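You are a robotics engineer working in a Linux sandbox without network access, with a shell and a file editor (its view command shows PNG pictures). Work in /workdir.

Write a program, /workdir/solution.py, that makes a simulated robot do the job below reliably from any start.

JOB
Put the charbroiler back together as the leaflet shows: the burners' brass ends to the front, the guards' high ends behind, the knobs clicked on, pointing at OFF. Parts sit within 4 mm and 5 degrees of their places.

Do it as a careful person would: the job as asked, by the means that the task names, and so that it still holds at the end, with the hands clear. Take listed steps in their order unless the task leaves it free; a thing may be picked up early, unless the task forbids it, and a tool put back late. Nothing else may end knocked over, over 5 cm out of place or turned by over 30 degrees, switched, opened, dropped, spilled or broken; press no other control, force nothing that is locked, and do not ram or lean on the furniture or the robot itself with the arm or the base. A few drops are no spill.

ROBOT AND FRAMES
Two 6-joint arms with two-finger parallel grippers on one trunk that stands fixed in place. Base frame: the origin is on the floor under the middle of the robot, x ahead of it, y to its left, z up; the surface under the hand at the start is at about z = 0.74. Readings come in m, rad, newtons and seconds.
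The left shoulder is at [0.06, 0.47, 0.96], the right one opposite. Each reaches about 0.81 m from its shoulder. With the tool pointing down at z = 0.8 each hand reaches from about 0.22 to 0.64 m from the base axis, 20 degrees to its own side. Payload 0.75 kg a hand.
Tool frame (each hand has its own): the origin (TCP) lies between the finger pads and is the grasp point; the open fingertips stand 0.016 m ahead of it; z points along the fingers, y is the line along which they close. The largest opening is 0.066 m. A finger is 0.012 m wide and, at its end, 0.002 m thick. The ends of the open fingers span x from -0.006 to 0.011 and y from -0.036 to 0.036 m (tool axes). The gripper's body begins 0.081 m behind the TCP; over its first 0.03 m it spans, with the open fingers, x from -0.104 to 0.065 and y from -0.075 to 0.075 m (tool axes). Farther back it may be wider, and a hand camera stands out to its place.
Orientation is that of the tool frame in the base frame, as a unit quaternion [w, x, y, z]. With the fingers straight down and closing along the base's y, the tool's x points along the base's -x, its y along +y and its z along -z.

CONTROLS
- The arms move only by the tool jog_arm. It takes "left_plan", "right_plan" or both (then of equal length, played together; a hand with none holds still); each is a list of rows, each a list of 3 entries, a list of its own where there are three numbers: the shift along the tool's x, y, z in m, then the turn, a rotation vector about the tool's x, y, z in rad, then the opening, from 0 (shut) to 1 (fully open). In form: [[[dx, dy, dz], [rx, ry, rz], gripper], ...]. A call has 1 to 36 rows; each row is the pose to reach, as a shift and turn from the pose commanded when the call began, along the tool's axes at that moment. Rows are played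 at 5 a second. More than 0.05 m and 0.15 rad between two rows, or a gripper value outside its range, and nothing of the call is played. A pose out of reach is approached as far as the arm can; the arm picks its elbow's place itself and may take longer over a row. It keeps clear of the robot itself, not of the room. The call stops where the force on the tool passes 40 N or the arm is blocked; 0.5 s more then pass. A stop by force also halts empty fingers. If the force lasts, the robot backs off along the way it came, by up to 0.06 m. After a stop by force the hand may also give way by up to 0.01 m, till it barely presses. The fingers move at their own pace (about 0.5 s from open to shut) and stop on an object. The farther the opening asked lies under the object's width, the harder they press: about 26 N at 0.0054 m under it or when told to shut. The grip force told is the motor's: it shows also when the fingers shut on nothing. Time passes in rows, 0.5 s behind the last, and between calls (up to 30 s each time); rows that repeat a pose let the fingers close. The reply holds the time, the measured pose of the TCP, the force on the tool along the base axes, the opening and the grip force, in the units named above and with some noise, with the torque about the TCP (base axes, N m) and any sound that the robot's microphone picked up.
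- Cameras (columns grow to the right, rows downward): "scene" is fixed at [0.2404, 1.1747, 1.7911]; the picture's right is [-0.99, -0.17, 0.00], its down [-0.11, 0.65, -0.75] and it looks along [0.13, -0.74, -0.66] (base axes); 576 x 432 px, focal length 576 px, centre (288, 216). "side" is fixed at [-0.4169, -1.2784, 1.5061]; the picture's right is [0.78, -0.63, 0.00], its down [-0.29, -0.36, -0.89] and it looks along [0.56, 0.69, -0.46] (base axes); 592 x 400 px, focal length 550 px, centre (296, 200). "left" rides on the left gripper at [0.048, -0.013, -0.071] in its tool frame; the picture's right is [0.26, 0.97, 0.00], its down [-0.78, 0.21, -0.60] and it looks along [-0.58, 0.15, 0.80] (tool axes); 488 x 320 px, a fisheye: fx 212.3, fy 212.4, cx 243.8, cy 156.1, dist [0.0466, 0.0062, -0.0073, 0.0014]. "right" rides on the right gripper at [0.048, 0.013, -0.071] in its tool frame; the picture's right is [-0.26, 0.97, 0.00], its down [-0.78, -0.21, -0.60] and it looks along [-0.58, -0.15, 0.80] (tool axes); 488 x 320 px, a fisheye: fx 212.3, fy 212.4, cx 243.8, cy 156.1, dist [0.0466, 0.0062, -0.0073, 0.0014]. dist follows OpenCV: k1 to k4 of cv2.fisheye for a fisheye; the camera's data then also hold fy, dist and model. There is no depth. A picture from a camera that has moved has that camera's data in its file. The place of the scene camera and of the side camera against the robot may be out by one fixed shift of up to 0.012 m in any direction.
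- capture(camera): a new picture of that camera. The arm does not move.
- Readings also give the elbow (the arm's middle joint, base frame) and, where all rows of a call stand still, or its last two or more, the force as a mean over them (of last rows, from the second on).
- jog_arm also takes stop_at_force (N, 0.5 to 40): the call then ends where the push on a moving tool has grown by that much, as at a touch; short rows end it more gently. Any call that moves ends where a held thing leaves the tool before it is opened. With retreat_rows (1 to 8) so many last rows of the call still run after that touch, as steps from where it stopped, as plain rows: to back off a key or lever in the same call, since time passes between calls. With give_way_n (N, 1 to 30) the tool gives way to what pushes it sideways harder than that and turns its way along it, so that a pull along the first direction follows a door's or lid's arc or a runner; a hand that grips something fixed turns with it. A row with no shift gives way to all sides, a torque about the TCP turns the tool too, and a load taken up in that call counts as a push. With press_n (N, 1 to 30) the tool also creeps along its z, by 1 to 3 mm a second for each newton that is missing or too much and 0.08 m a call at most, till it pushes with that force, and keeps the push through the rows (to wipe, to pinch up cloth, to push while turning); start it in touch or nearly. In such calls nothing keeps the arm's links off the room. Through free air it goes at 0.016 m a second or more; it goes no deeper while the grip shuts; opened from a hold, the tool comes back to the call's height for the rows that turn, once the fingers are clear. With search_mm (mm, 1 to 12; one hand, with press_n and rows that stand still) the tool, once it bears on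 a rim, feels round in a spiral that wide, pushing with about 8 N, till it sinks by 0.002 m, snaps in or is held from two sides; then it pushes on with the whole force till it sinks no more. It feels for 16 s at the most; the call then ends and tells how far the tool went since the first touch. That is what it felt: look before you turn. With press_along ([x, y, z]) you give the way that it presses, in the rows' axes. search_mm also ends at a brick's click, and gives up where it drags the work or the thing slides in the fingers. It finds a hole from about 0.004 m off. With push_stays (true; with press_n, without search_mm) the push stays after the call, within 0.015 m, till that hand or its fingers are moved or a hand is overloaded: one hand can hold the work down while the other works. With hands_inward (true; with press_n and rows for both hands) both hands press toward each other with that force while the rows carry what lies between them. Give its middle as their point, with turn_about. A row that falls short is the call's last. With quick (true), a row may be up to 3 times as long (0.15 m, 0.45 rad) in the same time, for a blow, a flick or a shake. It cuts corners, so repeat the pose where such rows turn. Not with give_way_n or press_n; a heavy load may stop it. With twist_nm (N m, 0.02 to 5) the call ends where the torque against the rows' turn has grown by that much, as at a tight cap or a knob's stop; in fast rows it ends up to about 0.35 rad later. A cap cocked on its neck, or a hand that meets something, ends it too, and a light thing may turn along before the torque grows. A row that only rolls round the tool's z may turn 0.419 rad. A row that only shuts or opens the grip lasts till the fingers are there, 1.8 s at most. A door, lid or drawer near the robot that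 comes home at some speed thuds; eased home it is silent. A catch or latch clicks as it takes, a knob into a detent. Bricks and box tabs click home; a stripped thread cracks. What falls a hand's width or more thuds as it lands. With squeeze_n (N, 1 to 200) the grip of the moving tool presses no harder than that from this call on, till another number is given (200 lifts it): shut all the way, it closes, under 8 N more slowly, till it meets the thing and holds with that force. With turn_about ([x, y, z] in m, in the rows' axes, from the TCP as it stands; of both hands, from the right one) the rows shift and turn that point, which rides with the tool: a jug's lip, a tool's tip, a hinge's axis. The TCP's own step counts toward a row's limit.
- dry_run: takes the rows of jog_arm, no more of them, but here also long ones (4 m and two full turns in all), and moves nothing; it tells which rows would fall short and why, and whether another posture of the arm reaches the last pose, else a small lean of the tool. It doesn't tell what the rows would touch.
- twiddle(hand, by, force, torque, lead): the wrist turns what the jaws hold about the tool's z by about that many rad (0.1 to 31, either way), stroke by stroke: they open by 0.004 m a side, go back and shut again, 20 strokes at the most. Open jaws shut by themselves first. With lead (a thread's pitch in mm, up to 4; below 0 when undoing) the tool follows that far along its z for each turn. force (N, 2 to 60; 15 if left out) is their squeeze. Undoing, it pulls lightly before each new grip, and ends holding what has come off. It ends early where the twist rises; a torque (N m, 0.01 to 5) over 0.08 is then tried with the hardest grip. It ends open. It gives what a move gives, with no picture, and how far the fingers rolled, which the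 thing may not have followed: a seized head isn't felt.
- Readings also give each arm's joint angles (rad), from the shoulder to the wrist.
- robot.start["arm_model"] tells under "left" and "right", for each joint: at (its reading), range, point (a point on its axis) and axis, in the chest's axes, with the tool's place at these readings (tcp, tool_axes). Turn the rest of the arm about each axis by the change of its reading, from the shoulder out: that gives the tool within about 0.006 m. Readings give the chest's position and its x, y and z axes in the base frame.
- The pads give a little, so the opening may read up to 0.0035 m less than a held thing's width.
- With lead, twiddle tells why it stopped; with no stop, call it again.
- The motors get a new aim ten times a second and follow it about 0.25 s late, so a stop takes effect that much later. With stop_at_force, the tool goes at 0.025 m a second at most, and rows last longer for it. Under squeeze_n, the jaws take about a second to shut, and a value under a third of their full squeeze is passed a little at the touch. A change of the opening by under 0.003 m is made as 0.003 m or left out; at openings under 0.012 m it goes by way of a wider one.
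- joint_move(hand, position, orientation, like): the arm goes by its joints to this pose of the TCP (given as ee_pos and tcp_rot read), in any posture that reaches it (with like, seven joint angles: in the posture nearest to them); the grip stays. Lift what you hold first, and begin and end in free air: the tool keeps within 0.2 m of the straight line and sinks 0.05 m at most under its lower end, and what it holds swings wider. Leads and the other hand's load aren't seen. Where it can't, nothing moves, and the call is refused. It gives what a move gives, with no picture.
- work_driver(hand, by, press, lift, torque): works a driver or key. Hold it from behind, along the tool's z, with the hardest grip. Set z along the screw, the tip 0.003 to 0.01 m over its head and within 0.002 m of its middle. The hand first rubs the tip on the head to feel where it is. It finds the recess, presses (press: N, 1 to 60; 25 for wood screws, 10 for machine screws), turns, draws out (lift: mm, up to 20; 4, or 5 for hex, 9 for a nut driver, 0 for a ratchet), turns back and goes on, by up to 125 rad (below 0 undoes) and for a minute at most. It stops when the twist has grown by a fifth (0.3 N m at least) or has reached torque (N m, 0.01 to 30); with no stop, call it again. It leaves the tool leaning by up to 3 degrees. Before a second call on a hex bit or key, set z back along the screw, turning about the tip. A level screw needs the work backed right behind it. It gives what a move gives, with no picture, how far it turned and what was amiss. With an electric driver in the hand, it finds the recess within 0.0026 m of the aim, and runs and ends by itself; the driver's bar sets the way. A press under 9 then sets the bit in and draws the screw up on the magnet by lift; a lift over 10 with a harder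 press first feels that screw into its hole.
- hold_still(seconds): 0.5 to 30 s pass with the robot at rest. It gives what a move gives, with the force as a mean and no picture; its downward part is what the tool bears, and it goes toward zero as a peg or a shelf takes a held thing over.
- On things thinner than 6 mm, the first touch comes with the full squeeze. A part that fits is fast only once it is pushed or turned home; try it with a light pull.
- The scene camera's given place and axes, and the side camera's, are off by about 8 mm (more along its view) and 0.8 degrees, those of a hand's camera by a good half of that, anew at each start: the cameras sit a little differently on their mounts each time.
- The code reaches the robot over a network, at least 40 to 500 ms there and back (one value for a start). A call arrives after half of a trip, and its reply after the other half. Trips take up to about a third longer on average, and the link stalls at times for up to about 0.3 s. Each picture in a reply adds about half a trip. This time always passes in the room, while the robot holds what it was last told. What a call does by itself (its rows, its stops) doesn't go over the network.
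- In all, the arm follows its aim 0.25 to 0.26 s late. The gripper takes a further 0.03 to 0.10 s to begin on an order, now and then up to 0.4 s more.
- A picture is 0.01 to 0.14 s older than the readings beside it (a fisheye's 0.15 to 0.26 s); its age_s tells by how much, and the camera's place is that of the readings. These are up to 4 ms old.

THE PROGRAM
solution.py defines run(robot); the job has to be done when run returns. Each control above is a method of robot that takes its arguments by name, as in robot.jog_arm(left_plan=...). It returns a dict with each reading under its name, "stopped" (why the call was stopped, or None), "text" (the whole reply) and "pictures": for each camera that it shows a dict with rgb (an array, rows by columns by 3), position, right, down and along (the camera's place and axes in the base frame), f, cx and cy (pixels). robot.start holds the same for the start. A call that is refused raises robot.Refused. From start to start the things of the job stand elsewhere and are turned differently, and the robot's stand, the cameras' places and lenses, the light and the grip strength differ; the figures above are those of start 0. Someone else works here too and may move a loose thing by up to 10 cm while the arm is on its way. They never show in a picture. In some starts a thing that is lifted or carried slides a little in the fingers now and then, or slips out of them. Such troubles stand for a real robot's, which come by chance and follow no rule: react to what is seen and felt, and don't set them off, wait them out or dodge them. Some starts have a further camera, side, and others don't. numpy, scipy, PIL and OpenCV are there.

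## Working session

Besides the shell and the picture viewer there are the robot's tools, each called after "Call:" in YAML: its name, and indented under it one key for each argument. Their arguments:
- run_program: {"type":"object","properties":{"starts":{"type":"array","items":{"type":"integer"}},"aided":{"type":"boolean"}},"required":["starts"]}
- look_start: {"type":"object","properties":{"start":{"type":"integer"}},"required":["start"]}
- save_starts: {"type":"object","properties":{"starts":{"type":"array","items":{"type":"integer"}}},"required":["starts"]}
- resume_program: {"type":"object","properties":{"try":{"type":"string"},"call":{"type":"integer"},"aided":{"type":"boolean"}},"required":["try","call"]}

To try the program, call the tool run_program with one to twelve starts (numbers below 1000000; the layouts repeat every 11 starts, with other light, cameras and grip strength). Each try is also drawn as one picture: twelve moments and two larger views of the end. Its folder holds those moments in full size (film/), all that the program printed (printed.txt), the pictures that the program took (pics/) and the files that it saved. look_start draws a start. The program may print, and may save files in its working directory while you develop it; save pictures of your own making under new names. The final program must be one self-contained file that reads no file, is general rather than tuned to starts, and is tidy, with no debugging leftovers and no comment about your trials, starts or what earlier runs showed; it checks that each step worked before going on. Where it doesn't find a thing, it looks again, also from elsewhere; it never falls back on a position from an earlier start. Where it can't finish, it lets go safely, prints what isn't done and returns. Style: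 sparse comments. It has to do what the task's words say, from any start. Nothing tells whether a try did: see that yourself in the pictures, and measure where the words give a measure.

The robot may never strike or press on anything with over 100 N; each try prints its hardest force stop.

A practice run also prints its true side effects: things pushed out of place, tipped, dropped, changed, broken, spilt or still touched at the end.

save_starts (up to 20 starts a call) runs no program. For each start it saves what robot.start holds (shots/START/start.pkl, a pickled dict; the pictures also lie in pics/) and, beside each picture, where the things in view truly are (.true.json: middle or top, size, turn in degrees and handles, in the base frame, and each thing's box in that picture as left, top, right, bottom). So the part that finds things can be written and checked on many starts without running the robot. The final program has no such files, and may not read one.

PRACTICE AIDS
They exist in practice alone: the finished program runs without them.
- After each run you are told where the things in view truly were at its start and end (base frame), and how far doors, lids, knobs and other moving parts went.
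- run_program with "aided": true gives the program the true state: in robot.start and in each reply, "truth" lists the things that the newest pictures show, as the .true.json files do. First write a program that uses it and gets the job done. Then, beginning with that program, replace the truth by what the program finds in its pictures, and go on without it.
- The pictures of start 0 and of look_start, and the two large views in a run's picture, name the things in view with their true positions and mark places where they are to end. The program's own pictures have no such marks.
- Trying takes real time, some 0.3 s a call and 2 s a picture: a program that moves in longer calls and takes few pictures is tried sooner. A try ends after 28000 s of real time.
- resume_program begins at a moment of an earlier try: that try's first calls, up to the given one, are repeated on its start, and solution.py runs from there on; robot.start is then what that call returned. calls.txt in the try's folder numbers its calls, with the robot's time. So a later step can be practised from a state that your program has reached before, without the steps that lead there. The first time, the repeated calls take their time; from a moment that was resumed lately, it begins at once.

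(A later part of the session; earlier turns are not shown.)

```bash
cd /workdir && cat src/h_job*
```

```text
# ---------------------------------------------------------------- the job

# Hand poses as x, y (to the hand's own side), z, yaw and forward lean.
PARK = (0.26, 0.50, 1.08, 0, 0)
SURVEY = ((0.33, 0.14, 1.06, -50, 0), (0.44, 0.10, 1.08, 0, 10), (0.30, 0.20, 1.06, -20, -10),
          (0.36, 0.36, 1.08, -95, 5), (0.56, 0.34, 1.08, 0, 15), (0.42, 0.38, 1.08, 0, 0),
          (0.28, 0.40, 1.08, 0, -15), (0.30, 0.62, 1.08, 0, -5), (0.48, 0.62, 1.08, 0, 10), (0.60, 0.46, 1.08, 0, 15))
FARTHER = ((0.66, 0.50, 1.03, -20, 25), (0.67, 0.36, 1.05, 0, 30), (0.62, 0.22, 1.07, 10, 30),
           (0.45, 0.45, 1.0, 60, 0), (0.36, 0.55, 1.0, -60, 0), (0.30, 0.28, 1.02, 40, -10))


def posture(arm, x, y, z, yaw, lean):
    return arm.joints(frame((x, y * arm.side, z), rz(yaw * arm.side * DEG) @ ry(-lean * DEG) @ DOWN))


def differs(a, b, shift, turn):
    d = untwist(inv(a) @ b)
    return norm(d[:3]) > shift * MM or norm(d[3:]) > turn * DEG


class Job:
    def __init__(self, robot):
        self.bench = Bench(robot)

    def holder(self):
        return next((arm for arm in self.bench.arms if arm.part), None)

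    def loose(self, kind):
        return [part for part in self.bench.parts if part.kind is kind and part.seat is None]

    def free_seats(self, kind):
        """The seats to fill next: from the sides to the middle, which leaves the hand most room."""
        free = [k for k in range(len(kind.seats)) if all(p.seat != k for p in self.bench.parts if p.kind is kind)]
        return [k for k in free if kind is KNOB or k // 2 == free[0] // 2]

    # getting about

    def travel(self, arm, q):
        arm.anchor()
        arm.move(find_route(self.bench, arm, q))

    def park(self, arm):
        if norm(arm.q - posture(arm, *PARK)) > 0.3:
            self.travel(arm, posture(arm, *PARK))

    def go(self, arm, q):
        for other in self.bench.arms:
            if other is not arm:
                self.park(other)
        self.travel(arm, q)

    # finding things

    def survey(self):
        bench, views = self.bench, []
        for arm in bench.arms:
            arm.anchor()
            arm.move([posture(arm, *PARK)])
        guesses = bench.guess_body()[:5]
        for arm in bench.arms:
            shots = []
            for place in SURVEY:
                arm.move([posture(arm, *place)])
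                shots.append((arm.q, bench.capture(arm.hand)))
            arm.move([posture(arm, *PARK)])
            bench.find_mount(arm, [pic for _, pic in shots[:4]])
            for _, pic in shots:
                bench.hide_fingers(pic, arm)
            if not any(bench.adopt(arm, shots, body) for body in guesses):
                raise Halted('the charbroiler was not found')
            guesses = [bench.body]
            views += bench.views_of(arm, shots)
        bench.search_table(views)
        if any(map(bench.missing, KINDS)):
            bench.search_table(views + self.tour(itertools.product(bench.arms, FARTHER)))
        bench.set_bounds()

    def tour(self, stops):
        views = []
        for arm, place in stops:
            if arm.grip < 1:
                arm.set_fingers(FULL_OPENING)
            self.go(arm, posture(arm, *place))
            views.append(self.bench.look(arm))
        return views

    def look_round(self, near=None):
        """Looks for the parts that are missing: about a place, or everywhere."""
        bench = self.bench
        stops = list(itertools.product(bench.arms, SURVEY + FARTHER))
        if near is not None:
            away = lambda stop: norm(carry(stop[0].tool(posture(*stop[:1], *stop[1])), np.array([-0.1, 0, 0.28])) - near)
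            nearest = sorted(stops, key=away)[:5]
            stops = [stop for stop in stops if stop in nearest]
        bench.search_table(self.tour(stops))

    def confirm(self, part, arm):
        """Looks at a part before touching it; False if it lies so differently that the plan must change."""
        planned, kind = part.pose, part.kind
        variants = [frame(R=rz(a * DEG)) for a in range(0, 360, 45 if kind is KNOB and part.level else 360)]
        along = 1.5 if kind is GUARD else 10
        doubt = spread((along, 10, 1), (0.5, 0.5, 20 if kind is KNOB else 4)) if part.level else spread(1.5, 1)
        found = self.bench.measure(part, arm, self.bench.look(arm), doubt, variants, 0.4 if part.level else 0.3)
        moved = np.abs(kind.misfit(part.pose, planned)).max() > 8 * MM
        if not found or moved and kind is GUARD:
            raise Lost(part, 'is not where it was seen')
        return not moved

    # taking

    def fetch(self, kind):
        """Takes the handiest loose part, or draws one closer."""
        bench = self.bench
        awkward = {part: min(strain(arm.joints(part.pose @ kind.grasps)).min() for arm in bench.arms)
                   for part in self.loose(kind)}
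        parts = sorted(awkward, key=lambda part: (part.pose[2, 3] < TABLE + 0.02, awkward[part]))
        if parts[0].pose[2, 3] > TABLE + 0.02:
            parts = parts[:1]
        for drawing in (kind in (GRATE, RADIANT) and parts[0].pose[2, 3] < TABLE + 0.02, False):
            for part in parts:
                steps = [] if drawing and awkward[part] > 1.5 else Plan(bench, part, self.free_seats(kind)).steps
                if steps:
                    return self.take(part, steps[0])
                rake = Rake(bench, part) if drawing else None
                if rake and rake.tools:
                    return self.rake(part, rake)
        raise Halted(f'no {kind.name} can be taken')

    def take(self, part, stance):
        bench, arm, kind = self.bench, stance.arm, part.kind
        relative = inv(part.pose) @ stance.pose @ stance.grasp
        goal = lambda height: shifted(part.pose @ relative, height * way_out(part.pose @ relative))
        arm.set_fingers(stance.opening)
        self.go(arm, arm.joints(shifted(goal(0), stance.hover * UP)))
        if not self.confirm(part, arm):
            return
        above = kind.shape.high[2] - carry(relative, FINGERTIP)[2] + 9 * MM
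        arm.creep(goal(above))
        if not bench.measure(part, arm, bench.look(arm), spread((2, 2, 1), (0.5, 0.5, 6 if kind is KNOB else 1)), least=0.37):
            raise Lost(part, 'is not where it was seen')
        arm.creep(goal(above - 5 * MM), upright=0.5, tolerance=MM)
        arm.creep(goal(0), tolerance=1.2 * MM, touching=True)
        if arm.tool()[2, 3] - goal(0)[2, 3] > 4 * MM:
            raise Halted(f'the fingers did not get down beside a {kind.name}')
        arm.set_fingers(0)
        if abs(arm.opening - stance.width) > 5.5 * MM:
            arm.set_fingers(stance.opening)
            raise Halted(f'the fingers missed a {kind.name}')
        lift = [goal(12 * MM), shifted(goal(0), stance.hover * UP)]
        if part.pose[2, 3] < TABLE + 0.01:
            part.home = part.pose
        arm.hold(part, inv(stance.grasp), stance.width)
        for tool in lift:
            arm.creep(tool)
        bench.look(arm)
        if arm.load_support < 0.25:
            raise Lost(part, 'did not come up with the hand')

    def rake(self, part, rake):
        bench, arm, planned = self.bench, rake.arm, part.pose
        arm.set_fingers(rake.opening)
        self.go(arm, arm.joints(shifted(rake.tools[0], 45 * MM * UP)))
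        if not self.confirm(part, arm):
            return
        tools = part.pose @ inv(planned) @ np.array(rake.tools)
        arm.creep(shifted(tools[0], 14 * MM * UP), upright=0.5, tolerance=2 * MM)
        tools[:, 2, 3] -= (12 if rake.lengthwise else 2) * MM
        arm.creep(tools[0], touching=True)
        arm.move(arm.joints(tools[1:]), SLOW, touching=True)
        part.pose = shifted(part.pose, rake.shift)
        arm.creep(shifted(tools[-1], 55 * MM * UP))
        if not bench.measure(part, arm, bench.look(arm), spread((18, 12, 1), (0.5, 0.5, 10))):
            raise Lost(part, 'did not follow the fingers')

    # putting

    @staticmethod
    def lead(arm, pose, **options):
        arm.creep(pose @ inv(arm.held), pose[:3, 3], touching=True, **options)

    def line_up(self, arm, pose, tolerance):
        for _ in range(4):
            arm.creep(pose @ inv(arm.held), pose[:3, 3], 0.4, tolerance)
            self.bench.look(arm)
            if arm.wrenched():
                raise Halted(f'a {arm.part.kind.name} met something on its way')
            if np.abs(arm.part.kind.misfit(arm.part.pose, pose) * (1, 1, 0.4)).max() < 1.2 * tolerance:
                break

    def square_up(self, arm, seat):
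        """Leads a guard, its front a little low, against the back plate, which sets it level and shows where it lies."""
        at = lambda back: seat @ frame((back * MM, 0, 35 * MM), ry(-2 * DEG))
        self.line_up(arm, at(-7), 1.5 * MM)
        for pose in map(at, (8, 13, 18)):
            self.lead(arm, pose)
            if (inv(pose) @ arm.part.pose)[0, 3] < -3 * MM:
                break
        lying, pads = inv(seat) @ arm.part.pose, frame((inv(seat) @ arm.tool() @ PADS)[:3, 3])
        lying = pads @ frame(R=ry(np.arcsin(lying[2, 0]))) @ inv(pads) @ lying
        lying[0, 3] = 1.5 * MM
        arm.hold(arm.part, inv(arm.tool()) @ seat @ lying, arm.width)

    def hang(self, arm, stance):
        """Sets the raised leg of a tilted guard on its wall, and slides it across until it drops astride."""
        axes = stance.spot.pose[:3, :3] * (1, np.sign(stance.pose[2, 1]), 1)
        at = lambda *offset: shifted(stance.pose, axes @ offset * MM)
        self.square_up(arm, at(0, -3, 0))
        self.lead(arm, at(2, -4, 20))
        self.line_up(arm, at(0, -4, 17), MM)
        for pose in (at(0.5, -4, 8), at(0.5, 4, 8), at(1, 2, -1)):
            self.lead(arm, pose)
        self.bench.look(arm)
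        if GUARD.misfit(arm.part.pose, stance.pose)[:, 2].max() > 7 * MM:
            raise Halted('a guard caught on its wall')

    def lower(self, arm, stance):
        """Lowers the load through each guide of its seat; where it catches, it is lifted and aimed a little aside."""
        part, kind = arm.part, arm.part.kind
        raised = carry(stance.pose, kind.shape.corners)[:, 2].min() - stance.spot.pose[2, 3]
        bias, held, probe = np.zeros(3), arm.held, (9 if kind is TROUGH else 7) * MM
        at = lambda height: shifted(stance.approach(kind, height), stance.pose[:3, :3] @ bias)
        for gate in kind.gates - raised:
            if gate < MM:
                return self.line_up(arm, at(0), 0.8 * MM)
            for aside in (1.5, -1.5, 0, None):
                self.line_up(arm, at(gate + 4 * MM), 0.8 * MM)
                inside = at(gate - probe if gate > probe + 2 * MM else 0)
                self.lead(arm, inside)
                self.bench.look(arm)
                heights = kind.misfit(part.pose, inside)[:, 2]
                if heights.max() < probe / 2 and not arm.wrenched():
                    break
                if aside is None or differs(arm.held, held, 8, 10):
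                    raise Halted(f'a {kind.name} keeps catching on its seat')
                bias[1] = aside * MM
                if gate == kind.gates[0] - raised or kind is TROUGH:
                    bias[0] += np.clip(0.3 * (heights[0] - heights[1]), -probe / 5, probe / 5)
        self.lead(arm, at(0))

    def press_on(self, arm, seat):
        """Sets a knob on its stem and pushes until it snaps home."""
        for force, search in ((20, 3), (26, 5), (30, 7)):
            if arm.part.pose[2, 3] > seat[2, 3] + 5 * MM or force == 30:
                self.line_up(arm, shifted(seat, (KNOB.gates[0] + 3 * MM) * UP), 0.7 * MM)
            reply = arm.send([arm.command] * 4, press_n=force, press_along=(-arm.tool()[2, :3]).tolist(), search_mm=search)
            self.bench.look(arm)
            if 'snap' in reply['text'].partition('heard')[2]:
                return
        raise Halted('a knob does not snap onto its stem')

    def put(self, stance):
        bench, arm, seat = self.bench, stance.arm, stance.spot.seat
        part, kind = arm.part, arm.part.kind
        at = lambda height: shifted(stance.pose, height * UP)
        self.go(arm, arm.joints(stance.approach(kind, stance.hover) @ inv(arm.held)))
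        bench.look(arm)
        if differs(arm.held, inv(stance.grasp), 4, 4):
            return
        if seat is None:
            self.line_up(arm, at(9 * MM), 2 * MM)
            self.lead(arm, at(0), tolerance=1.5 * MM)
        elif kind is KNOB:
            self.press_on(arm, stance.pose)
        elif kind is GUARD:
            self.hang(arm, stance)
        else:
            self.lower(arm, stance)
        arm.hold(None)
        arm.set_fingers(stance.opening)
        part.pose = min((stance.spot.pose @ turn for turn in kind.turns), key=lambda T: norm(T - stance.pose))
        part.level = seat is None
        tool = arm.tool()
        arm.creep(shifted(tool, 25 * MM * way_out(tool)), touching=True)
        arm.creep(shifted(tool, max(stance.hover, 45 * MM) * UP))
        if seat is None:
            if not bench.measure(part, arm, bench.look(arm), spread((4, 4, 1), (0.5, 0.5, 4))):
                raise Lost(part, 'is not where it was set down')
        elif self.sits(part, arm):
            part.seat = seat

    def sits(self, part, arm):
        """Whether a part that has been let go over its seat lies in it."""
        bench, kind, wanted = self.bench, part.kind, part.pose
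        for q in viewpoints(bench, arm, part)[:2]:
            self.travel(arm, q)
            part.pose = wanted
            if bench.measure(part, arm, bench.look(arm), spread((2, 2.5, 1.5), (4, 1, 1.2)), kind.perches(), 0.28):
                if np.abs(kind.misfit(part.pose, wanted)).max() < 3.4 * MM and not differs(part.pose, wanted, 3.6, 4.5):
                    part.pose = levelled(part.pose, wanted[2, 3])
                    return True
        return False

    # the whole

    def recover(self, trouble):
        """Gets the hands back into free air, and finds a lost part again."""
        bench = self.bench
        for arm in bench.arms:
            if isinstance(trouble, Lost) and arm.part is trouble.part:
                arm.hold(None)
            if arm.tool()[2, 3] < 1.0:
                try:
                    arm.creep(shifted(arm.tool(), 45 * MM * way_out(arm.tool())), touching=True)
                except Halted:
                    continue
        if isinstance(trouble, Lost):
            bench.parts.remove(trouble.part)
            self.look_round(trouble.part.pose[:3, 3])

    def advance(self, kind):
        holder = self.holder()
        if holder:
            unsure = kind is GUARD and differs(holder.held, holder.taken, 4, 3.5)
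            plans = (Plan(self.bench, holder.part, seats).steps for seats in (self.free_seats(kind), [])[int(unsure):])
            steps = next((steps for steps in plans if steps), None)
            if not steps:
                raise Halted(f'there is nowhere to put the {kind.name}')
            self.put(steps[0])
        elif self.loose(kind):
            self.fetch(kind)
        else:
            self.look_round()
            if not self.loose(kind):
                raise Halted(f'a {kind.name} is missing')

    def install(self, kind):
        """Seats all parts of a kind; False if too much goes wrong."""
        setbacks, trouble = 0, None
        for _ in range(12 * len(kind.seats)):
            try:
                if trouble:
                    pending, trouble = trouble, None
                    self.recover(pending)
                self.advance(kind)
            except Halted as error:
                print(str(error)[:90])
                setbacks, trouble = setbacks + 1, error
            if not self.free_seats(kind) or setbacks > 6:
                break
        return not self.free_seats(kind)

    def set_down(self, arm):
        """Frees a hand: its load goes to a resting place, or else straight down until it bears."""
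        part = arm.part
        steps = Plan(self.bench, part, []).steps
        if steps and self.attempt(self.put, steps[0]) and not arm.part:
            return
        drop = 0
        while min(self.bench.gap(part.points() - drop * UP, part), part.points()[:, 2].min() - drop - TABLE) > 3 * MM:
            drop += 2 * MM
        self.attempt(self.lead, arm, shifted(part.pose, -(drop + 3 * MM) * UP))
        arm.hold(None)
        arm.set_fingers(arm.opening + 8 * MM)
        arm.creep(shifted(arm.tool(), 60 * MM * way_out(arm.tool())), touching=True)

    @staticmethod
    def attempt(step, *arguments):
        try:
            step(*arguments)
        except Halted as error:
            print(error)
            return False
        return True

    def run(self):
        if self.attempt(self.survey):
            all(map(self.install, KINDS))
            if self.holder():
                self.attempt(self.set_down, self.holder())
            for arm in self.bench.arms:
                self.attempt(self.park, arm)
        left = [f'{kind.name}s' for kind in KINDS if self.free_seats(kind)]
        print('not done: ' + ', '.join(left) if left else 'all parts are in place')


def run(robot):
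    Job(robot).run()
```

```bash
cd /workdir && cat src/a_geom.py src/b_shapes.py
```

```text
"""Reassembles the charbroiler: burners, radiants, grates, guards, trough, knobs."""
import heapq
import itertools

import cv2
import numpy as np
from scipy.ndimage import gaussian_filter1d
from scipy.spatial import ConvexHull
from scipy.spatial.transform import Rotation

MM = 0.001
DEG = np.pi / 180
TABLE = 0.74
STAND = (0.172, 0.62, 0.845)
HANDS = ('left', 'right')
UP = np.array([0, 0, 1.0])
DOWN = np.diag([-1.0, 1.0, -1.0])
norm = np.linalg.norm


# ---------------------------------------------------------------- rigid motions

def rot(v):
    return cv2.Rodrigues(np.asarray(v, float))[0]


def rx(a):
    c, s = np.cos(a), np.sin(a)
    return np.array([[1, 0, 0], [0, c, -s], [0, s, c]])


def ry(a):
    c, s = np.cos(a), np.sin(a)
    return np.array([[c, 0, s], [0, 1, 0], [-s, 0, c]])


def rz(a):
    c, s = np.cos(a), np.sin(a)
    return np.array([[c, -s, 0], [s, c, 0], [0, 0, 1]])


def frame(p=(0, 0, 0), R=np.eye(3)):
    T = np.eye(4)
    T[:3, :3], T[:3, 3] = R, p
    return T


def inv(T):
    return frame(-T[:3, :3].T @ T[:3, 3], T[:3, :3].T)


def flat(x, y, yaw, z=TABLE):
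    return frame((x, y, z), rz(yaw))


def shifted(T, d):
    return frame(T[:3, 3] + d, T[:3, :3])


def twist(d):
    return frame(d[:3], rot(d[3:]))


def untwist(T):
    return np.r_[T[:3, 3], Rotation.from_matrix(T[:3, :3]).as_rotvec()]


def adjoint(T):
    R, (x, y, z) = T[:3, :3], T[:3, 3]
    return np.block([[R, np.array([[0, -z, y], [z, 0, -x], [-y, x, 0]]) @ R], [np.zeros((3, 3)), R]])


def carry(T, P):
    return P @ T[:3, :3].T + T[:3, 3]


def unit(v):
    return v / np.maximum(norm(v, axis=-1, keepdims=True), 1e-12)


def yaw_of(T):
    return np.arctan2(T[1, 0], T[0, 0])


def wrap(a):
    return (a + np.pi) % (2 * np.pi) - np.pi


def spread(shift, turn):
    """Covariance of a twist from standard deviations in mm and degrees."""
    return np.diag(np.r_[np.broadcast_to(shift, 3) * MM, np.broadcast_to(turn, 3) * DEG] ** 2)


# ---------------------------------------------------------------- solid models (given in mm)

def box(x0, x1, y0, y1, z0, z1):
    return np.array(list(itertools.product((x0, x1), (y0, y1), (z0, z1))), float)


def prism(axis, a, b, outline):
    return np.array([np.insert(np.array(p, float), axis, c) for c in (a, b) for p in outline])


def circle(u, v, r, n=20):
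    return [(u + r * np.cos(a), v + r * np.sin(a)) for a in (np.arange(n) + 0.5) * 2 * np.pi / n]


class Shape:
    """Convex solids, each with a tone, and points along the edges that a picture may show."""
    CREASE, HOLLOW, ROUND, MARK = range(4)

    def __init__(self, solids, marks=(), step=2 * MM, outline_only=False):
        self.outline_only = outline_only
        self.corners = np.vstack([v for v, _ in solids] + [m[0] for m in marks]) * MM
        self.low, self.high = self.corners.min(0), self.corners.max(0)
        self.bounds = np.array([[v.min(0), v.max(0)] for v, _ in solids]) * MM
        self.tones = [tone for _, tone in solids]
        planes, edges, first = [], [], 0
        for v, tone in solids:
            hull = ConvexHull(v * MM)
            eq = hull.equations
            planes.append(eq[np.unique(eq.round(4) + 0.0, axis=0, return_index=True)[1]])
            for f, others in enumerate(hull.neighbors):
                for g in others[others > f]:
                    bend = eq[f, :3] @ eq[g, :3]
                    if bend < 0.999:
                        a, b = np.intersect1d(hull.simplices[f], hull.simplices[g]) + first
                        edges.append((a, b, eq[f, :3], eq[g, :3], self.ROUND if bend > 0.9 else self.CREASE, tone))
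            first += len(v)
        for v, tone in marks:
            for k in range(len(v)):
                out = unit(np.cross(v[(k + 1) % len(v)] - v[k], (0, 0, 1)))
                edges.append((first + k, first + (k + 1) % len(v), out, np.array([0, 0, 1.]), self.MARK, tone))
            first += len(v)
        self.planes = np.vstack(planes)
        self.starts = np.cumsum([0] + [len(p) for p in planes[:-1]])
        a, b, n1, n2, kind, tone = (np.array(c) for c in zip(*edges))
        count = np.maximum(norm(self.corners[b] - self.corners[a], axis=1) // step, 1).astype(int)
        e = np.repeat(np.arange(len(a)), count)
        share = np.concatenate([(np.arange(n) + 0.5) / n for n in count])
        P = self.corners[a[e]] + share[:, None] * (self.corners[b[e]] - self.corners[a[e]])
        out, side = unit(n1 + n2)[e], unit(n1 - n2)[e]
        beyond, one, two = (self.depth(P + 0.4 * MM * d) < 0 for d in (out, side, -side))
        kind = kind[e]
        mark, hollow = kind == self.MARK, beyond & (one != two) & (kind == self.CREASE)
        keep = mark | hollow | ~(beyond | one | two) | ((kind == self.ROUND) & ~beyond)
        kind[hollow] = self.HOLLOW
        out = np.where(hollow[:, None], np.where(one[:, None], -side, side), out)
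        self.edge, self.share, self.ends = e[keep], share[keep], (a[e][keep], b[e][keep])
        self.P, self.out, self.kind, self.tone = P[keep], out[keep], kind[keep], tone[e][keep]
        self.n1, self.n2 = n1[e][keep], n2[e][keep]
        self.T = unit(self.corners[self.ends[1]] - self.corners[self.ends[0]])

    def depth(self, P):
        """How far points lie outside the nearest face plane; below zero inside."""
        return np.maximum.reduceat(P @ self.planes[:, :3].T + self.planes[:, 3], self.starts, 1).min(1)

    def distance(self, P):
        gap = np.maximum(self.bounds[:, 0] - P[:, None], P[:, None] - self.bounds[:, 1])
        boxed = np.where((gap > 0).any(2), norm(np.maximum(gap, 0), axis=2), -1)
        faced = np.maximum.reduceat(P @ self.planes[:, :3].T + self.planes[:, 3], self.starts, 1)
        return np.maximum(boxed, faced).min(1)

    def crossed(self, P, eye):
        """Whether the sight line through each point meets a solid before it, and behind it."""
        height = (P @ self.planes[:, :3].T + self.planes[:, 3]).astype(np.float32)
        rate = ((eye - P) @ self.planes[:, :3].T).astype(np.float32)
        rate[np.abs(rate) < 1e-9] = 1e-9
        t = -height / rate
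        enter = np.maximum.reduceat(np.where(rate < 0, t, -np.inf), self.starts, 1)
        leave = np.minimum.reduceat(np.where(rate > 0, t, np.inf), self.starts, 1)
        hit = enter < leave
        return (hit & (leave > 0) & (enter < 1)).any(1), (hit & (leave <= 0)).any(1)


# ---------------------------------------------------------------- the charbroiler, its parts and the hand
# The body's frame lies on the table under the firebox with x to the back. A part's frame lies
# under its middle, with x along it (to the back when it is in place).

PITCH, INNER, OUTER, LEDGE, STEM, WALL_TOP = 100.5, 151.2, 166.4, 79.5, -232.2, 157.7
STEPS = ((85.5, 49.3), (101.8, 81.6), (113.0, 115.5), (123.9, 127.6), (135.2, 0))
SIDES, ROWS = (-1, 1), (-PITCH, PITCH, 0)


def body_shape():
    under, end, plate, panel = 12.3, 135.2, -140.9, -191.2
    solids = [box(-85.5, 85.5, -INNER, INNER, under, 29.8), box(end, 136.5, -172.7, 172.7, under, 229.8),
              box(plate, -end, -OUTER, OUTER, under, 99.8), box(panel, plate, -OUTER, OUTER, under, 59.7),
              box(-260.8, panel, -OUTER, OUTER, under, LEDGE)]
    for s in SIDES:
        solids += [box(-end, end, s * INNER, s * OUTER, under, WALL_TOP),
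                   box(panel, plate, s * 102.5, s * OUTER, 59.7, LEDGE),
                   box(plate, -end, s * INNER, s * OUTER, 99.8, 169.8)]
        solids += [box(s * x, s * far, -INNER, INNER, under, z) for (x, z), (far, _) in zip(STEPS, STEPS[1:])]
        for y, t in itertools.product(ROWS, SIDES):
            solids += [box(s * 86.4, s * 101.8, y + t * 13.7, y + t * 21.2, 49.3, 59.7),
                       box(s * 103.5, s * 113.0, y + t * 27.8, y + t * 35.4, 81.6, 88.1)]
    solids += [prism(2, LEDGE, 90.3, circle(STEM, y, 3.5, 16)) for y in ROWS]
    return Shape([(v, 'steel') for v in solids])


def patch(x0, x1, y, z):
    return np.array([(x0, -y, z), (x1, -y, z), (x1, y, z), (x0, y, z)])


def burner_shape():
    solids = [(box(-100, -50.8, -11.4, 11.4, 0, 23), 'brass'), (box(80.5, 100.2, -11.6, 11.6, 0, 23.1), 'iron'),
              (prism(0, -50.8, 80.5, circle(0, 12, 11.9)), 'iron')]
    ports = [(patch(x - 1.4, x + 1.4, 1.4, 24), 'white') for x in range(-40, 69, 9)]
    return Shape(solids, [(patch(-88.7, -64.3, 6, 23), 'iron')] + ports)


def radiant_shape():
    return Shape([(prism(0, -111, 111, [(0, 26.9), (-26.1, 11.4), (-26.1, 0), (26.1, 0), (26.1, 11.4)]), 'copper')])


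def grate_shape():
    bar = np.array([(9.8, 1.8), (20.3, 1.8), (20.3, 20.6), (18.5, 23.5), (11.6, 23.5), (9.8, 20.6)])
    solids = [prism(0, -122, 122, bar * (s, 1)) for s in SIDES] + [box(-4, 4, -9.8, 9.8, 1.2, 8)]
    return Shape([(v, 'iron') for v in solids + [box(s * 110.9, s * 122, -28.8, 28.8, 0, 10) for s in SIDES]])


def guard_shape():
    end = 133.5
    solids = [box(-end, end, s * 12, s * 10.5, 0, 13.9) for s in SIDES] + [box(-end, end, -12, 12, 13.9, 15.4)]
    solids += [prism(1, -1.1, 1.1, [(-end, 15.4), (end, 15.4), (end, 82.2), (28.9, 82.2), (-end, 34.7)])]
    return Shape([(v, 'steel') for v in solids])


def trough_shape():
    solids = [box(-100, 100, s * 20, s * 22, 0, 40) for s in SIDES] + [box(s * 98, s * 100, -20, 20, 0, 40) for s in SIDES]
    return Shape([(v, 'steel') for v in solids + [box(-98, 98, -20, 20, 0, 2)]])


def knob_shape():
    disc = np.array([(*p, z) for r, z in ((18.8, 0), (17.0, 14.9)) for p in circle(0, 0, r, 24)])
    return Shape([(disc, 'iron'), (box(-16.4, 16.4, -5.4, 5.4, 14.9, 30.6), 'iron')],
                 [(patch(1, 15.5, 1.6, 30.6), 'white')], step=MM)


def finger_solids(side, opening=0.0):
    """One finger in the tool's frame, in mm."""
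    layers = ((15.0, -0.9, 9.0, 0.0, 2.1), (-40.0, -20.8, 19.8, 5.54, 26.4), (-57.5, -27.1, 19.8, 7.3, 28.0))
    wedge = np.array([(x, y, z) for z, x0, x1, y0, y1 in layers for x in (x0, x1) for y in (y0, y1)])
    solids = wedge, prism(1, 7.8, 26.6, circle(18.1, -50.5, 9.8, 24)), box(-18.3, 22.5, 7.8, 28.5, -81, -57.5)
    return [((v + (0, opening / 2, 0)) * (1, side, 1), 'iron') for v in solids]


def thinned(P, cell):
    return P[np.unique(np.floor(P / cell).astype(int), axis=0, return_index=True)[1]]


def skin(x0, x1, y0, y1, z0, z1, step=12):
    """Points on the faces of a box, in metres."""
    axes = [np.linspace(a, b, int((b - a) / step) + 2) for a, b in ((x0, x1), (y0, y1), (z0, z1))]
    P = np.array(list(itertools.product(*axes)))
    return P[((P == (x0, y0, z0)) | (P == (x1, y1, z1))).any(1)] * MM


FULL_OPENING = 0.066
FINGERTIP = np.array([4, 0, 15]) * MM
PADS = frame(FINGERTIP - (0, 0, 6 * MM))
OPEN_FINGERS = Shape(finger_solids(-1, 66) + finger_solids(1, 66), step=0.5 * MM, outline_only=True)
FINGER_EDGES = Shape(finger_solids(1)).P
FINGER_POINTS = thinned(FINGER_EDGES, 5 * MM)
PALM_POINTS = np.vstack([skin(-24, 20, -75, 75, -104, -75), skin(-106, -55, -23, 23, -140, -100, 18),
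                         skin(38, 66, -24, 24, -92, -70, 18), skin(-38, 38, -38, 38, -200, -110, 30)])
HAND_CORNERS = np.array([*itertools.product((-24, 20), (-75, -62, -50, 50, 62, 75), (-75,)),
                         *itertools.product((-106, 66), (-23, 23), (-92,))]) * MM
BODY = body_shape()
BODY_BLOCKS = [skin(-261, -141, -167, 167, 0, 80, 40), skin(-141, 136, -167, 167, 0, 158, 40),
               skin(135, 137, -173, 173, 0, 230, 40)]


def fingers_at(opening, points=FINGER_POINTS):
    return [(points + (0, opening / 2, 0)) * (1, s, 1) for s in SIDES]


def both_ways(values):
    return sorted({s * v for v in values for s in SIDES})


def grasps(width, tip, touch, middle=0, offsets=(0, 12, 24, 36), lever=20, aside=0, rolls=(0,), turn=0, cost=0.0):
    """Tool poses on a part, with the fingertips down to tip and the middle of their touch at touch."""
    found = []
    choices = both_ways(offsets), both_ways([aside]), both_ways(rolls), range(-40, 41, 8), (0, 180)
    for offset, y, roll, pitch, flip in itertools.product(*choices):
        R = rz((turn + flip) * DEG) @ rx(roll * DEG) @ ry(pitch * DEG) @ DOWN
        depth = (5 * abs(R[2, 0]) + (width / 2 + 2) * abs(R[2, 1]) + tip - touch) / R[2, 2]
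        pose = frame(np.array([middle + offset, y, touch]) * MM - R @ (FINGERTIP - (0, 0, depth * MM)), R)
        found.append((pose, width * MM, cost + (offset / lever) ** 2 + (pitch / 40) ** 2 + (roll / 25) ** 2))
    return found


def trough_grasps():
    """A trough is taken by a wall. It shows where it lies along the fingers only if an end is under the camera."""
    ends = np.array([(-98, 0, 36), (98, 0, 36)]) * MM
    return [(pose, width, cost + 4 * (carry(inv(pose), ends)[:, 0].max() > 50 * MM))
            for pose, width, cost in grasps(2.0, 26, 33, offsets=(0, 28, 54, 64), lever=70, aside=21)]


class Kind:
    """A sort of part. At the heights of its gates above the seat it enters a guide; on its way down it keeps a berth
    to the front. It may be taken rolled by tilts, and let go askew (roll, sideways shift, height). At shelf it can
    wait on the body's ledge."""

    def __init__(self, name, shape, weight, seats, gates, shelf, holds, reversible=False, tilts=(), askew=((0, 0, 0),), berth=0):
        self.name, self.shape, self.weight, self.shelf, self.berth = name, shape, weight, shelf * MM, berth * MM
        self.seats, self.gates = [frame(np.array(p) * MM, rz(yaw * DEG)) for *p, yaw in seats], np.array(gates) * MM
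        self.turns = [frame(R=rz(a)) for a in ((0, np.pi) if reversible else (0,))]
        self.tilts = np.array(both_ways((0,) + tilts)) * DEG
        self.askew = np.array(sorted({(s * r, s * y, z) for r, y, z in askew for s in SIDES})) * (DEG, MM, MM)
        self.points = thinned(shape.P, 7 * MM)
        holds = [hold for hold in holds if shape.distance(carry(hold[0], PALM_POINTS)).min() > 6 * MM]
        self.grasps, self.widths, self.grasp_costs = (np.array(column) for column in zip(*holds))

    def ends(self, pose):
        return carry(pose, np.array([self.shape.low, self.shape.high]) * (1, 0, 0))

    def misfit(self, pose, wanted):
        """How far the two ends lie from where they are wanted, in the level axes of that place."""
        return (self.ends(pose) - self.ends(wanted)) @ rz(yaw_of(wanted))

    def perches(self):
        """Ways to lie over a seat: home, or with an end or both held up by a guide."""
        length, heights = self.shape.high[0] - self.shape.low[0], (0, *self.gates)
        return [frame((0, 0, (a + b) / 2), ry(np.arcsin((a - b) / length)))
                for a, b in itertools.product(heights, heights) if abs(a - b) < length / 4]


BURNER = Kind('burner', burner_shape(), 2.8, [(0, y, 49.3, 0) for y in ROWS], (32.3, 10.4), -210,
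              grasps(23.6, 2.5, 12, rolls=(0, 7)) + grasps(23.6, 1, 12, rolls=(14, 20, 26), cost=0.3),
              askew=[(0, 0, z) for z in (0, 6, 12, 17, 22)])
RADIANT = Kind('radiant', radiant_shape(), 1.6, [(0, y, 81.6, 0) for y in ROWS], (33.9, 6.5), -196,
               grasps(52.2, 3, 7) + grasps(52.2, 5.5, 8.5, cost=1), True, (4, 7),
               [(roll, 0, z) for roll in (0, 4, 7, 10) for z in (0, 4, 10, 16)])
GRATE = Kind('grate', grate_shape(), 6.2, [(0, y, 115.5, 0) for y in (-121, 121, -61, 61, 0)], (12.1,), -196,
             grasps(40.6, 9, 15) + grasps(10.5, 10.5, 16, aside=15, cost=1.5), True, (6, 11))
GUARD = Kind('guard', guard_shape(), 1.5, [(0, s * 158.8, WALL_TOP - 13.9, 0) for s in SIDES], (13.9,), -210,
             grasps(2.2, 55, 66, middle=12), tilts=(6, 12), askew=[(6, 0.7, 0)], berth=12)
TROUGH = Kind('trough', trough_shape(), 1.2, [(-166, 0, 59.7, 90)], (40.1, 19.8), -201,
              trough_grasps(), True, (6, 11, 16, 22, 28), askew=[(0, 0, 0), (5, 1, 0)], berth=5)
KNOB = Kind('knob', knob_shape(), 0.3, [(STEM, y, LEDGE, 0) for y in ROWS], (10.8,), -222,
            grasps(10.8, 18, 24, offsets=(0,)) + grasps(32.8, 18, 24, offsets=(0,), turn=90, cost=1.5))
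KINDS = BURNER, RADIANT, GRATE, GUARD, TROUGH, KNOB
```

```bash
cd /workdir && cat src/c_vision.py src/d_search.py
```

```text
# ---------------------------------------------------------------- fitting models to pictures

class Picture:
    def __init__(self, data):
        self.rgb = data['rgb'].astype(np.float32)
        self.grey = self.rgb.mean(2)
        self.focal = np.array([data['f'], data.get('fy', data['f'])])
        self.centre = np.array([data['cx'], data['cy']])
        self.dist = data['dist'] if data.get('model') == 'fisheye' else None
        axes = Rotation.from_matrix(np.array([data['right'], data['down'], data['along']]).T).as_matrix()
        self.pose = frame(data['position'], axes)
        self.free = np.zeros(self.grey.shape, np.uint8)
        self.free[2:-2, 2:-2] = 1
        if self.dist is not None:
            v, u = np.indices(self.grey.shape)
            self.free[np.hypot(u - self.centre[0], v - self.centre[1]) > 0.485 * self.grey.shape[1]] = 0
        fine = np.abs(self.grey - cv2.GaussianBlur(self.grey, (0, 0), 1.5))
        self.layers = None
        self.noise = 1.5 * np.median(fine[self.free > 0]) + 0.2

    def project(self, P):
        if self.dist is None:
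            return P[..., :2] / np.maximum(P[..., 2:], 1e-3) * self.focal + self.centre
        r = np.maximum(np.hypot(P[..., 0], P[..., 1]), 1e-9)
        a = np.minimum(np.arctan2(r, P[..., 2]), 1.5)
        k, a2 = self.dist, a * a
        scale = a * (1 + a2 * (k[0] + a2 * (k[1] + a2 * (k[2] + a2 * k[3])))) / r
        return P[..., :2] * scale[..., None] * self.focal + self.centre

    def tones(self):
        """Per pixel: log brightness, and how dark and how warm it is beside the pale table."""
        if self.layers is None:
            smooth = cv2.GaussianBlur(self.rgb, (0, 0), 0.7) + 4
            grey = smooth.mean(2)
            hue = (smooth[..., 0] - smooth[..., 2]) / grey
            seen = self.free > 0
            pale = np.percentile(grey[seen], 70)
            neutral = np.median(hue[seen & (grey > pale)])
            dark = np.clip((0.6 - grey / pale) / 0.25, 0, 1)
            warm = np.clip((hue - neutral - 0.08) / 0.15, 0, 1) * np.clip((grey / pale - 0.2) / 0.1, 0, 1)
            warm = np.maximum(warm, np.clip((grey - 240) / 12, 0, 1))
            self.layers = np.dstack([np.log(grey), dark * (1 - warm), warm]).astype(np.float32)
        return self.layers

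    def hide(self, P, margin):
        """Takes what lies behind points (in the camera's frame) out of the picture."""
        outline = cv2.convexHull(np.clip(self.project(P), -2000, 2000).astype(np.int32))
        cv2.fillConvexPoly(self.free, outline, 0)
        cv2.polylines(self.free, [outline], True, 0, 2 * margin)

    def read(self, layer, uv):
        grid = uv.reshape(-1, uv.shape[-2], 2).astype(np.float32)
        values = cv2.remap(layer, grid, None, cv2.INTER_LINEAR, borderMode=cv2.BORDER_REPLICATE)
        return values.reshape(uv.shape[:-1] + layer.shape[2:])

    def shows(self, uv):
        u, v = np.clip(np.rint(uv), 0, np.array(self.free.shape[::-1]) - 1).astype(int).reshape(-1, 2).T
        return self.free[v, u].reshape(uv.shape[:-1]) > 0


class Edges:
    """The edges of a shape that a picture should show at pose T (shape to camera)."""

    def __init__(self, pic, shape, T, others=(), backlit=False, spacing=3.0):
        self.pic, self.shape = pic, shape
        eye = inv(T)[:3, 3]
        uv = pic.project(carry(T, shape.P))
        sight = eye - shape.P
        one, two = (shape.n1 * sight).sum(1) > 0, (shape.n2 * sight).sum(1) > 0
        facing = np.select([shape.kind == shape.ROUND, shape.kind == shape.MARK], [one != two, two], one | two)
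        i = np.flatnonzero(facing & pic.shows(uv))
        cells = np.c_[shape.edge[i], uv[i] // spacing].astype(np.int64) @ (1 << 24, 1 << 12, 1)
        i = i[np.sort(np.unique(cells, return_index=True)[1])]
        lifted = shape.P[i] + shape.out[i] * 0.4 * MM
        hidden, backed = shape.crossed(lifted, eye) if len(i) else (np.zeros(0, bool),) * 2
        for other, pose in others:
            if len(i):
                into = inv(pose) @ T
                before, behind = other.crossed(carry(into, lifted), inv(pose)[:3, 3])
                hidden, backed = hidden | before, backed | behind
        rim = (one != two)[i] & ~backed & np.isin(shape.kind[i], (shape.CREASE, shape.ROUND))
        keep = ~hidden & (rim | (not shape.outline_only))
        self.index, self.rim = i[keep], rim[keep]
        i = self.index
        kind, tone = shape.kind[i], shape.tone[i]
        self.sign = np.where(kind == shape.MARK, np.where(tone == 'white', -1, 1), self.rim & (tone == 'iron') & backlit)
        self.outward = np.where((kind == shape.MARK)[:, None], shape.n1[i], shape.out[i])
        self.edge = np.unique(shape.edge[i], return_inverse=True)[1]
        self.place(T)

    def __len__(self):
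        return len(self.index)

    def place(self, T):
        P, R = self.shape.P[self.index], T[:3, :3]
        X = carry(T, P)
        self.uv = self.pic.project(X)
        slope = (self.pic.project(X[:, None] + 1e-5 * R.T) - self.uv[:, None]) / 1e-5
        self.along = unit(np.einsum('nk,nkc->nc', self.shape.T[self.index], slope))
        across = self.along[:, ::-1] * (1, -1)
        flip = np.einsum('nk,nkc,nc->n', self.outward, slope, across) < 0
        self.across = np.where(flip[:, None], -across, across)
        g = np.einsum('nkc,nc->nk', slope, self.across)
        self.J = np.c_[g, np.cross(P, g)]

    def evidence(self, reach, step):
        """Edge strength across each point, for offsets from -reach to reach pixels."""
        pad = int(round(3 / step))
        offsets = np.arange(-int(reach / step) - pad, int(reach / step) + pad + 1) * step
        line = self.uv[:, None] + self.across[:, None] * offsets[:, None]
        band = line[:, None] + self.along[:, None, None] * np.arange(-3, 3.1, 1.5)[:, None, None]
        values = self.pic.read(self.pic.rgb, band).mean(1)
        first = gaussian_filter1d(values, 0.8 / step, axis=1, order=1) / step
        second = gaussian_filter1d(values - values.mean(1, keepdims=True), 1.0 / step, axis=1, order=2) / step ** 2
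        strength = np.sqrt((first ** 2 + 1.5 * second ** 2).mean(2))
        signed = np.maximum(first.mean(2) * self.sign[:, None], 0)
        level = gaussian_filter1d(values.mean(2), 2 / step, axis=1)
        floor = 0.35 * self.pic.noise + 0.008 * level
        strength = np.where(self.sign[:, None] != 0, signed, strength)
        floor = np.where(self.sign[:, None] != 0, floor + 0.04 * level, floor)
        inner = slice(pad, -pad)
        return offsets[inner], strength[:, inner], floor[:, inner], self.pic.shows(line)[:, inner]

    def match(self, window):
        """Offset of the likeliest edge near each point, and how clear it is (0 to 1)."""
        d, s, floor, shown = self.evidence(2.5 * window + 0.5, 0.5)
        peak = (s[:, 1:-1] >= s[:, :-2]) & (s[:, 1:-1] > s[:, 2:]) & shown[:, 1:-1]
        clear = (s ** 2 / (s ** 2 + 4 * floor ** 2))[:, 1:-1] * peak
        k = (clear * np.sqrt(s[:, 1:-1]) * np.exp(-0.5 * (d[1:-1] / window) ** 2)).argmax(1)
        n = np.arange(len(k))
        a, b, c = s[n, k], s[n, k + 1], s[n, k + 2]
        return d[k + 1] + np.clip(0.25 * (c - a) / np.maximum(2 * b - a - c, 1e-6), -0.25, 0.25), clear[n, k]

    def weights(self, offset, clear, window):
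        """Inverse variances; the points of one edge share its error."""
        w = clear / (1 + (offset / window) ** 2) ** 2
        bias = 0.25 ** 2 + (0.2 * MM * norm(self.J[:, :3], axis=1)) ** 2
        return w / (0.7 ** 2 + np.bincount(self.edge, clear)[self.edge] * bias / 2)

    def search(self, cov, rng, tries):
        """Twists within the covariance that lay the edges best on those of the picture."""
        root = np.linalg.cholesky(cov + 1e-14 * np.eye(6))
        A = self.J @ root
        reach = int(np.clip(3 * np.percentile(norm(A, axis=1), 80), 5, 45))
        _, s, floor, shown = self.evidence(reach, 1.0)
        table = s ** 2 / (s ** 2 + 9 * floor ** 2) * np.clip(s / gaussian_filter1d(s + 1e-3, 2.5, axis=1), 0, 1.6)
        table = (table - gaussian_filter1d(table, 6, axis=1)) * shown
        weight = 1 / np.sqrt(1 + np.bincount(self.edge)[self.edge] / 8)
        table = np.pad(table * weight[:, None], ((0, 0), (1, 1))).astype(np.float32)
        pick = rng.permutation(len(A))[:400]
        A, table = A[pick].astype(np.float32), table[pick]
        rows = np.arange(len(A)) * table.shape[1]
        gain = 60 / weight[pick].sum()
        sharp = A.T @ A / len(A)
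        z = (rng.standard_normal((tries, 6)) * 1.2).astype(np.float32)
        z[0] = 0
        for blur, keep in ((2.5, 60), (1.6, 40), (1.0, 20), (0.6, 10), (0.6, 10)):
            soft = gaussian_filter1d(table, blur, axis=1).ravel() * max(blur, 1)
            columns = np.clip(z @ A.T + (reach + 1.5), 0, 2 * reach + 2).astype(np.int32)
            score = gain * soft[columns + rows].sum(1) - 0.5 * (z ** 2).sum(1)
            order = np.argsort(-score)
            best = []
            while len(order) and len(best) < keep:
                best.append(z[order[0]])
                gap = z[order] - best[-1]
                order = order[((gap @ sharp) * gap).sum(1) > (0.8 * blur) ** 2]
            best = np.array(best)
            jitter = np.linalg.cholesky(np.linalg.inv(sharp / (0.45 * blur) ** 2 + 2 * np.eye(6)))
            z = np.vstack([best] * 60)
            z[len(best):] += rng.standard_normal((len(z) - len(best), 6)) @ jitter.T
        return best @ root.T


class Fit:
    """Pose of a shape in the camera's frame, from a guess with a covariance in the shape's own axes."""

    def __init__(self, pic, shape, guess, cov, others=(), backlit=False, tries=3000, runs=2):
        self.pose, self.cov, self.info = guess, cov, np.zeros((6, 6))
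        self.count = self.support = self.rim_support = 0
        self.surprise, self.merit = 0.0, -np.inf
        self.pull = np.zeros(6)
        edges = Edges(pic, shape, guess, others, backlit)
        if len(edges) < 12:
            return
        starts = edges.search(cov, np.random.default_rng(0), tries)[:runs] if tries else np.zeros((1, 6))
        prior = np.linalg.inv(cov + 1e-14 * np.eye(6))
        for start in starts:
            T = guess @ twist(start)
            edges = Edges(pic, shape, T, others, backlit)
            if len(edges) < 12:
                continue
            for window in (2.0, 1.4, 1.0, 1.0):
                offset, clear = edges.match(window)
                away = untwist(inv(guess) @ T)
                step = np.zeros(6)
                for _ in range(4):
                    w = edges.weights(offset - edges.J @ step, clear, window)
                    info = edges.J.T @ (edges.J * w[:, None])
                    step = np.linalg.solve(info + prior, edges.J.T @ (w * offset) - prior @ away)
                T = T @ twist(step)
                left = offset - edges.J @ step
                edges.place(T)
            away = untwist(inv(guess) @ T)
            hit = clear * np.exp(-0.5 * (left / 0.8) ** 2)
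            share = 1 / np.sqrt(1 + np.bincount(edges.edge)[edges.edge] / 8)
            support = hit @ share / share.sum()
            merit = 80 * support - 0.5 * away @ prior @ away
            if merit > self.merit:
                self.pose, self.info, self.cov = T, info, np.linalg.inv(info + prior)
                self.count, self.support, self.merit = len(edges), support, merit
                self.rim_support = hit[edges.rim].mean() if edges.rim.any() else 0
                self.surprise, self.pull = away @ prior @ away, prior @ away
                self.edges, self.hit = edges, hit


# ---------------------------------------------------------------- searching the table

class Overhead:
    """Pictures laid onto level planes, where edges at a plane's height agree from all views."""

    def __init__(self, views, x, y, cell=2 * MM):
        self.views, self.cell, self.levels = views, cell, {}
        self.x, self.y = np.arange(*x, cell), np.arange(*y, cell)
        self.grid = np.stack(np.meshgrid(self.x, self.y, [0.0], indexing='ij'), -1)[:, :, 0].astype(np.float32)
        self.open = np.ones(self.grid.shape[:2], np.uint8)

    def keep_to_table(self):
        _, _, dark, warm = self.level(TABLE)
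        pale = cv2.morphologyEx((dark + warm < 0.3).astype(np.uint8), cv2.MORPH_OPEN, np.ones((5, 5), np.uint8))
        outlines = cv2.findContours(pale, cv2.RETR_EXTERNAL, cv2.CHAIN_APPROX_SIMPLE)[0]
        top = cv2.fillConvexPoly(0 * self.open, cv2.convexHull(max(outlines, key=cv2.contourArea)), 1)
        self.open &= cv2.erode(top, np.ones((5, 5), np.uint8))

    def blank(self, P):
        cells = np.rint((P[:, 1::-1] - (self.y[0], self.x[0])) / self.cell).astype(np.int32)
        cv2.fillConvexPoly(self.open, cv2.convexHull(cells), 0)
        cv2.polylines(self.open, [cv2.convexHull(cells)], True, 0, 3)

    def level(self, z):
        """Edge direction (doubled angle, two layers), darkness and warmth of colour at a height."""
        key = int(round(z / (1.5 * self.cell)))
        if key not in self.levels:
            total, count = np.zeros((4,) + self.grid.shape[:2], np.float32), 1e-3
            for pic, camera in self.views:
                X = carry(inv(camera).astype(np.float32), self.grid + np.float32([0, 0, key * 1.5 * self.cell]))
                uv = pic.project(X)
                seen = cv2.erode(pic.shows(uv).astype(np.uint8), np.ones((3, 3), np.uint8)) * (X[..., 2] > 0)
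                weight = (seen / (1 + (norm(X, axis=2) / pic.focal[0] / self.cell) ** 3)).astype(np.float32)
                grey, dark, warm = np.moveaxis(pic.read(pic.tones(), uv), 2, 0)
                gx, gy = np.gradient(grey)
                layers = [gx * gx - gy * gy, 2 * gx * gy, gx * gx + gy * gy]
                a, b, power = (cv2.GaussianBlur(v, (0, 0), 0.7) for v in layers)
                scale = power + 0.012 ** 2 + 0.3 * cv2.GaussianBlur(power, (0, 0), 2)
                total += np.array([a / scale, b / scale, dark, warm]) * weight
                count = count + weight
            self.levels[key] = total / (count + 0.1)
        return self.levels[key]

    def scores(self, pattern, yaw, base):
        total = np.zeros(self.grid.shape[:2], np.float32)
        rows, columns = total.shape
        layers = {}
        for (x, y, z), angle, layer, weight in pattern:
            level = self.level(base + z)
            key = id(level), angle, layer
            if key not in layers:
                turn = np.float32(2 * (angle + yaw))
                layers[key] = self.open * (level[layer] if layer else level[0] * np.cos(turn) + level[1] * np.sin(turn))
            i, j = np.rint((rz(yaw) @ (x, y, 0))[:2] / self.cell).astype(int)
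            if abs(i) < rows and abs(j) < columns:
                total[max(-i, 0):rows - max(i, 0), max(-j, 0):columns - max(j, 0)] += (
                    weight * layers[key][max(i, 0):rows + min(i, 0), max(j, 0):columns + min(j, 0)])
        return total

    def find(self, shape, yaws, count, base=TABLE):
        """The likeliest level poses of a shape, best first."""
        pattern, found = top_pattern(shape), []
        for yaw in yaws:
            score = self.scores(pattern, yaw, base)
            peaks = np.flatnonzero(score == cv2.dilate(score, np.ones((9, 9), np.uint8)))
            for k in peaks[np.argsort(-score.flat[peaks])[:count]]:
                found.append((score.flat[k], flat(*self.grid.reshape(-1, 3)[k, :2], yaw, base)))
        ends, best = np.array([shape.low, shape.high]) * (1, 0, 0), []
        for score, T in sorted(found, key=lambda f: -f[0]):
            if all(norm(carry(T, ends) - carry(other, ends), axis=1).max() > 0.022 for _, other in best):
                best.append((score, T))
            if len(best) == count:
                break
        return best


def top_pattern(shape):
    """What marks a shape from above: (point, direction across the edge, layer, weight)."""
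    rng = np.random.default_rng(0)
    P = shape.P + shape.out * 0.4 * MM
    open_above = ~shape.crossed(P, np.array([0.01, 0.01, 5.0]))[0]
    level = (np.abs(shape.T[:, 2]) < 0.5) & open_above & (shape.kind != shape.ROUND)
    across = np.round(np.arctan2(shape.T[:, 0], -shape.T[:, 1]) % np.pi, 2)
    pattern = []
    for ends, share in ((False, 0.7), (True, 0.3)):
        i = np.flatnonzero(level & ((np.abs(shape.T[:, 1]) > 0.7) == ends))
        i = rng.permutation(i)[:int(110 * share)]
        pattern += [(shape.P[k], across[k], 0, share / len(i)) for k in i]
    middle = min(shape.high[2] / 2, 0.012)
    spots = rng.uniform(shape.low - 0.014, shape.high + 0.014, (4000, 3))
    spots[:, 2] = middle
    inside = np.maximum.reduceat(spots @ shape.planes[:, :3].T + shape.planes[:, 3], shape.starts, 1) < -2 * MM
    beside = spots[np.abs(shape.distance(spots) - 0.011) < 0.003][:24]
    for layer, tones in ((2, ('iron',)), (3, ('brass', 'copper'))):
        within = spots[inside[:, np.isin(shape.tones, tones)].any(1)][:24]
        if len(within):
            pattern += [(p, 0, layer, 0.6 / len(within)) for p in within]
            pattern += [(p, 0, layer, -0.5 / len(beside)) for p in beside]
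    return pattern
```

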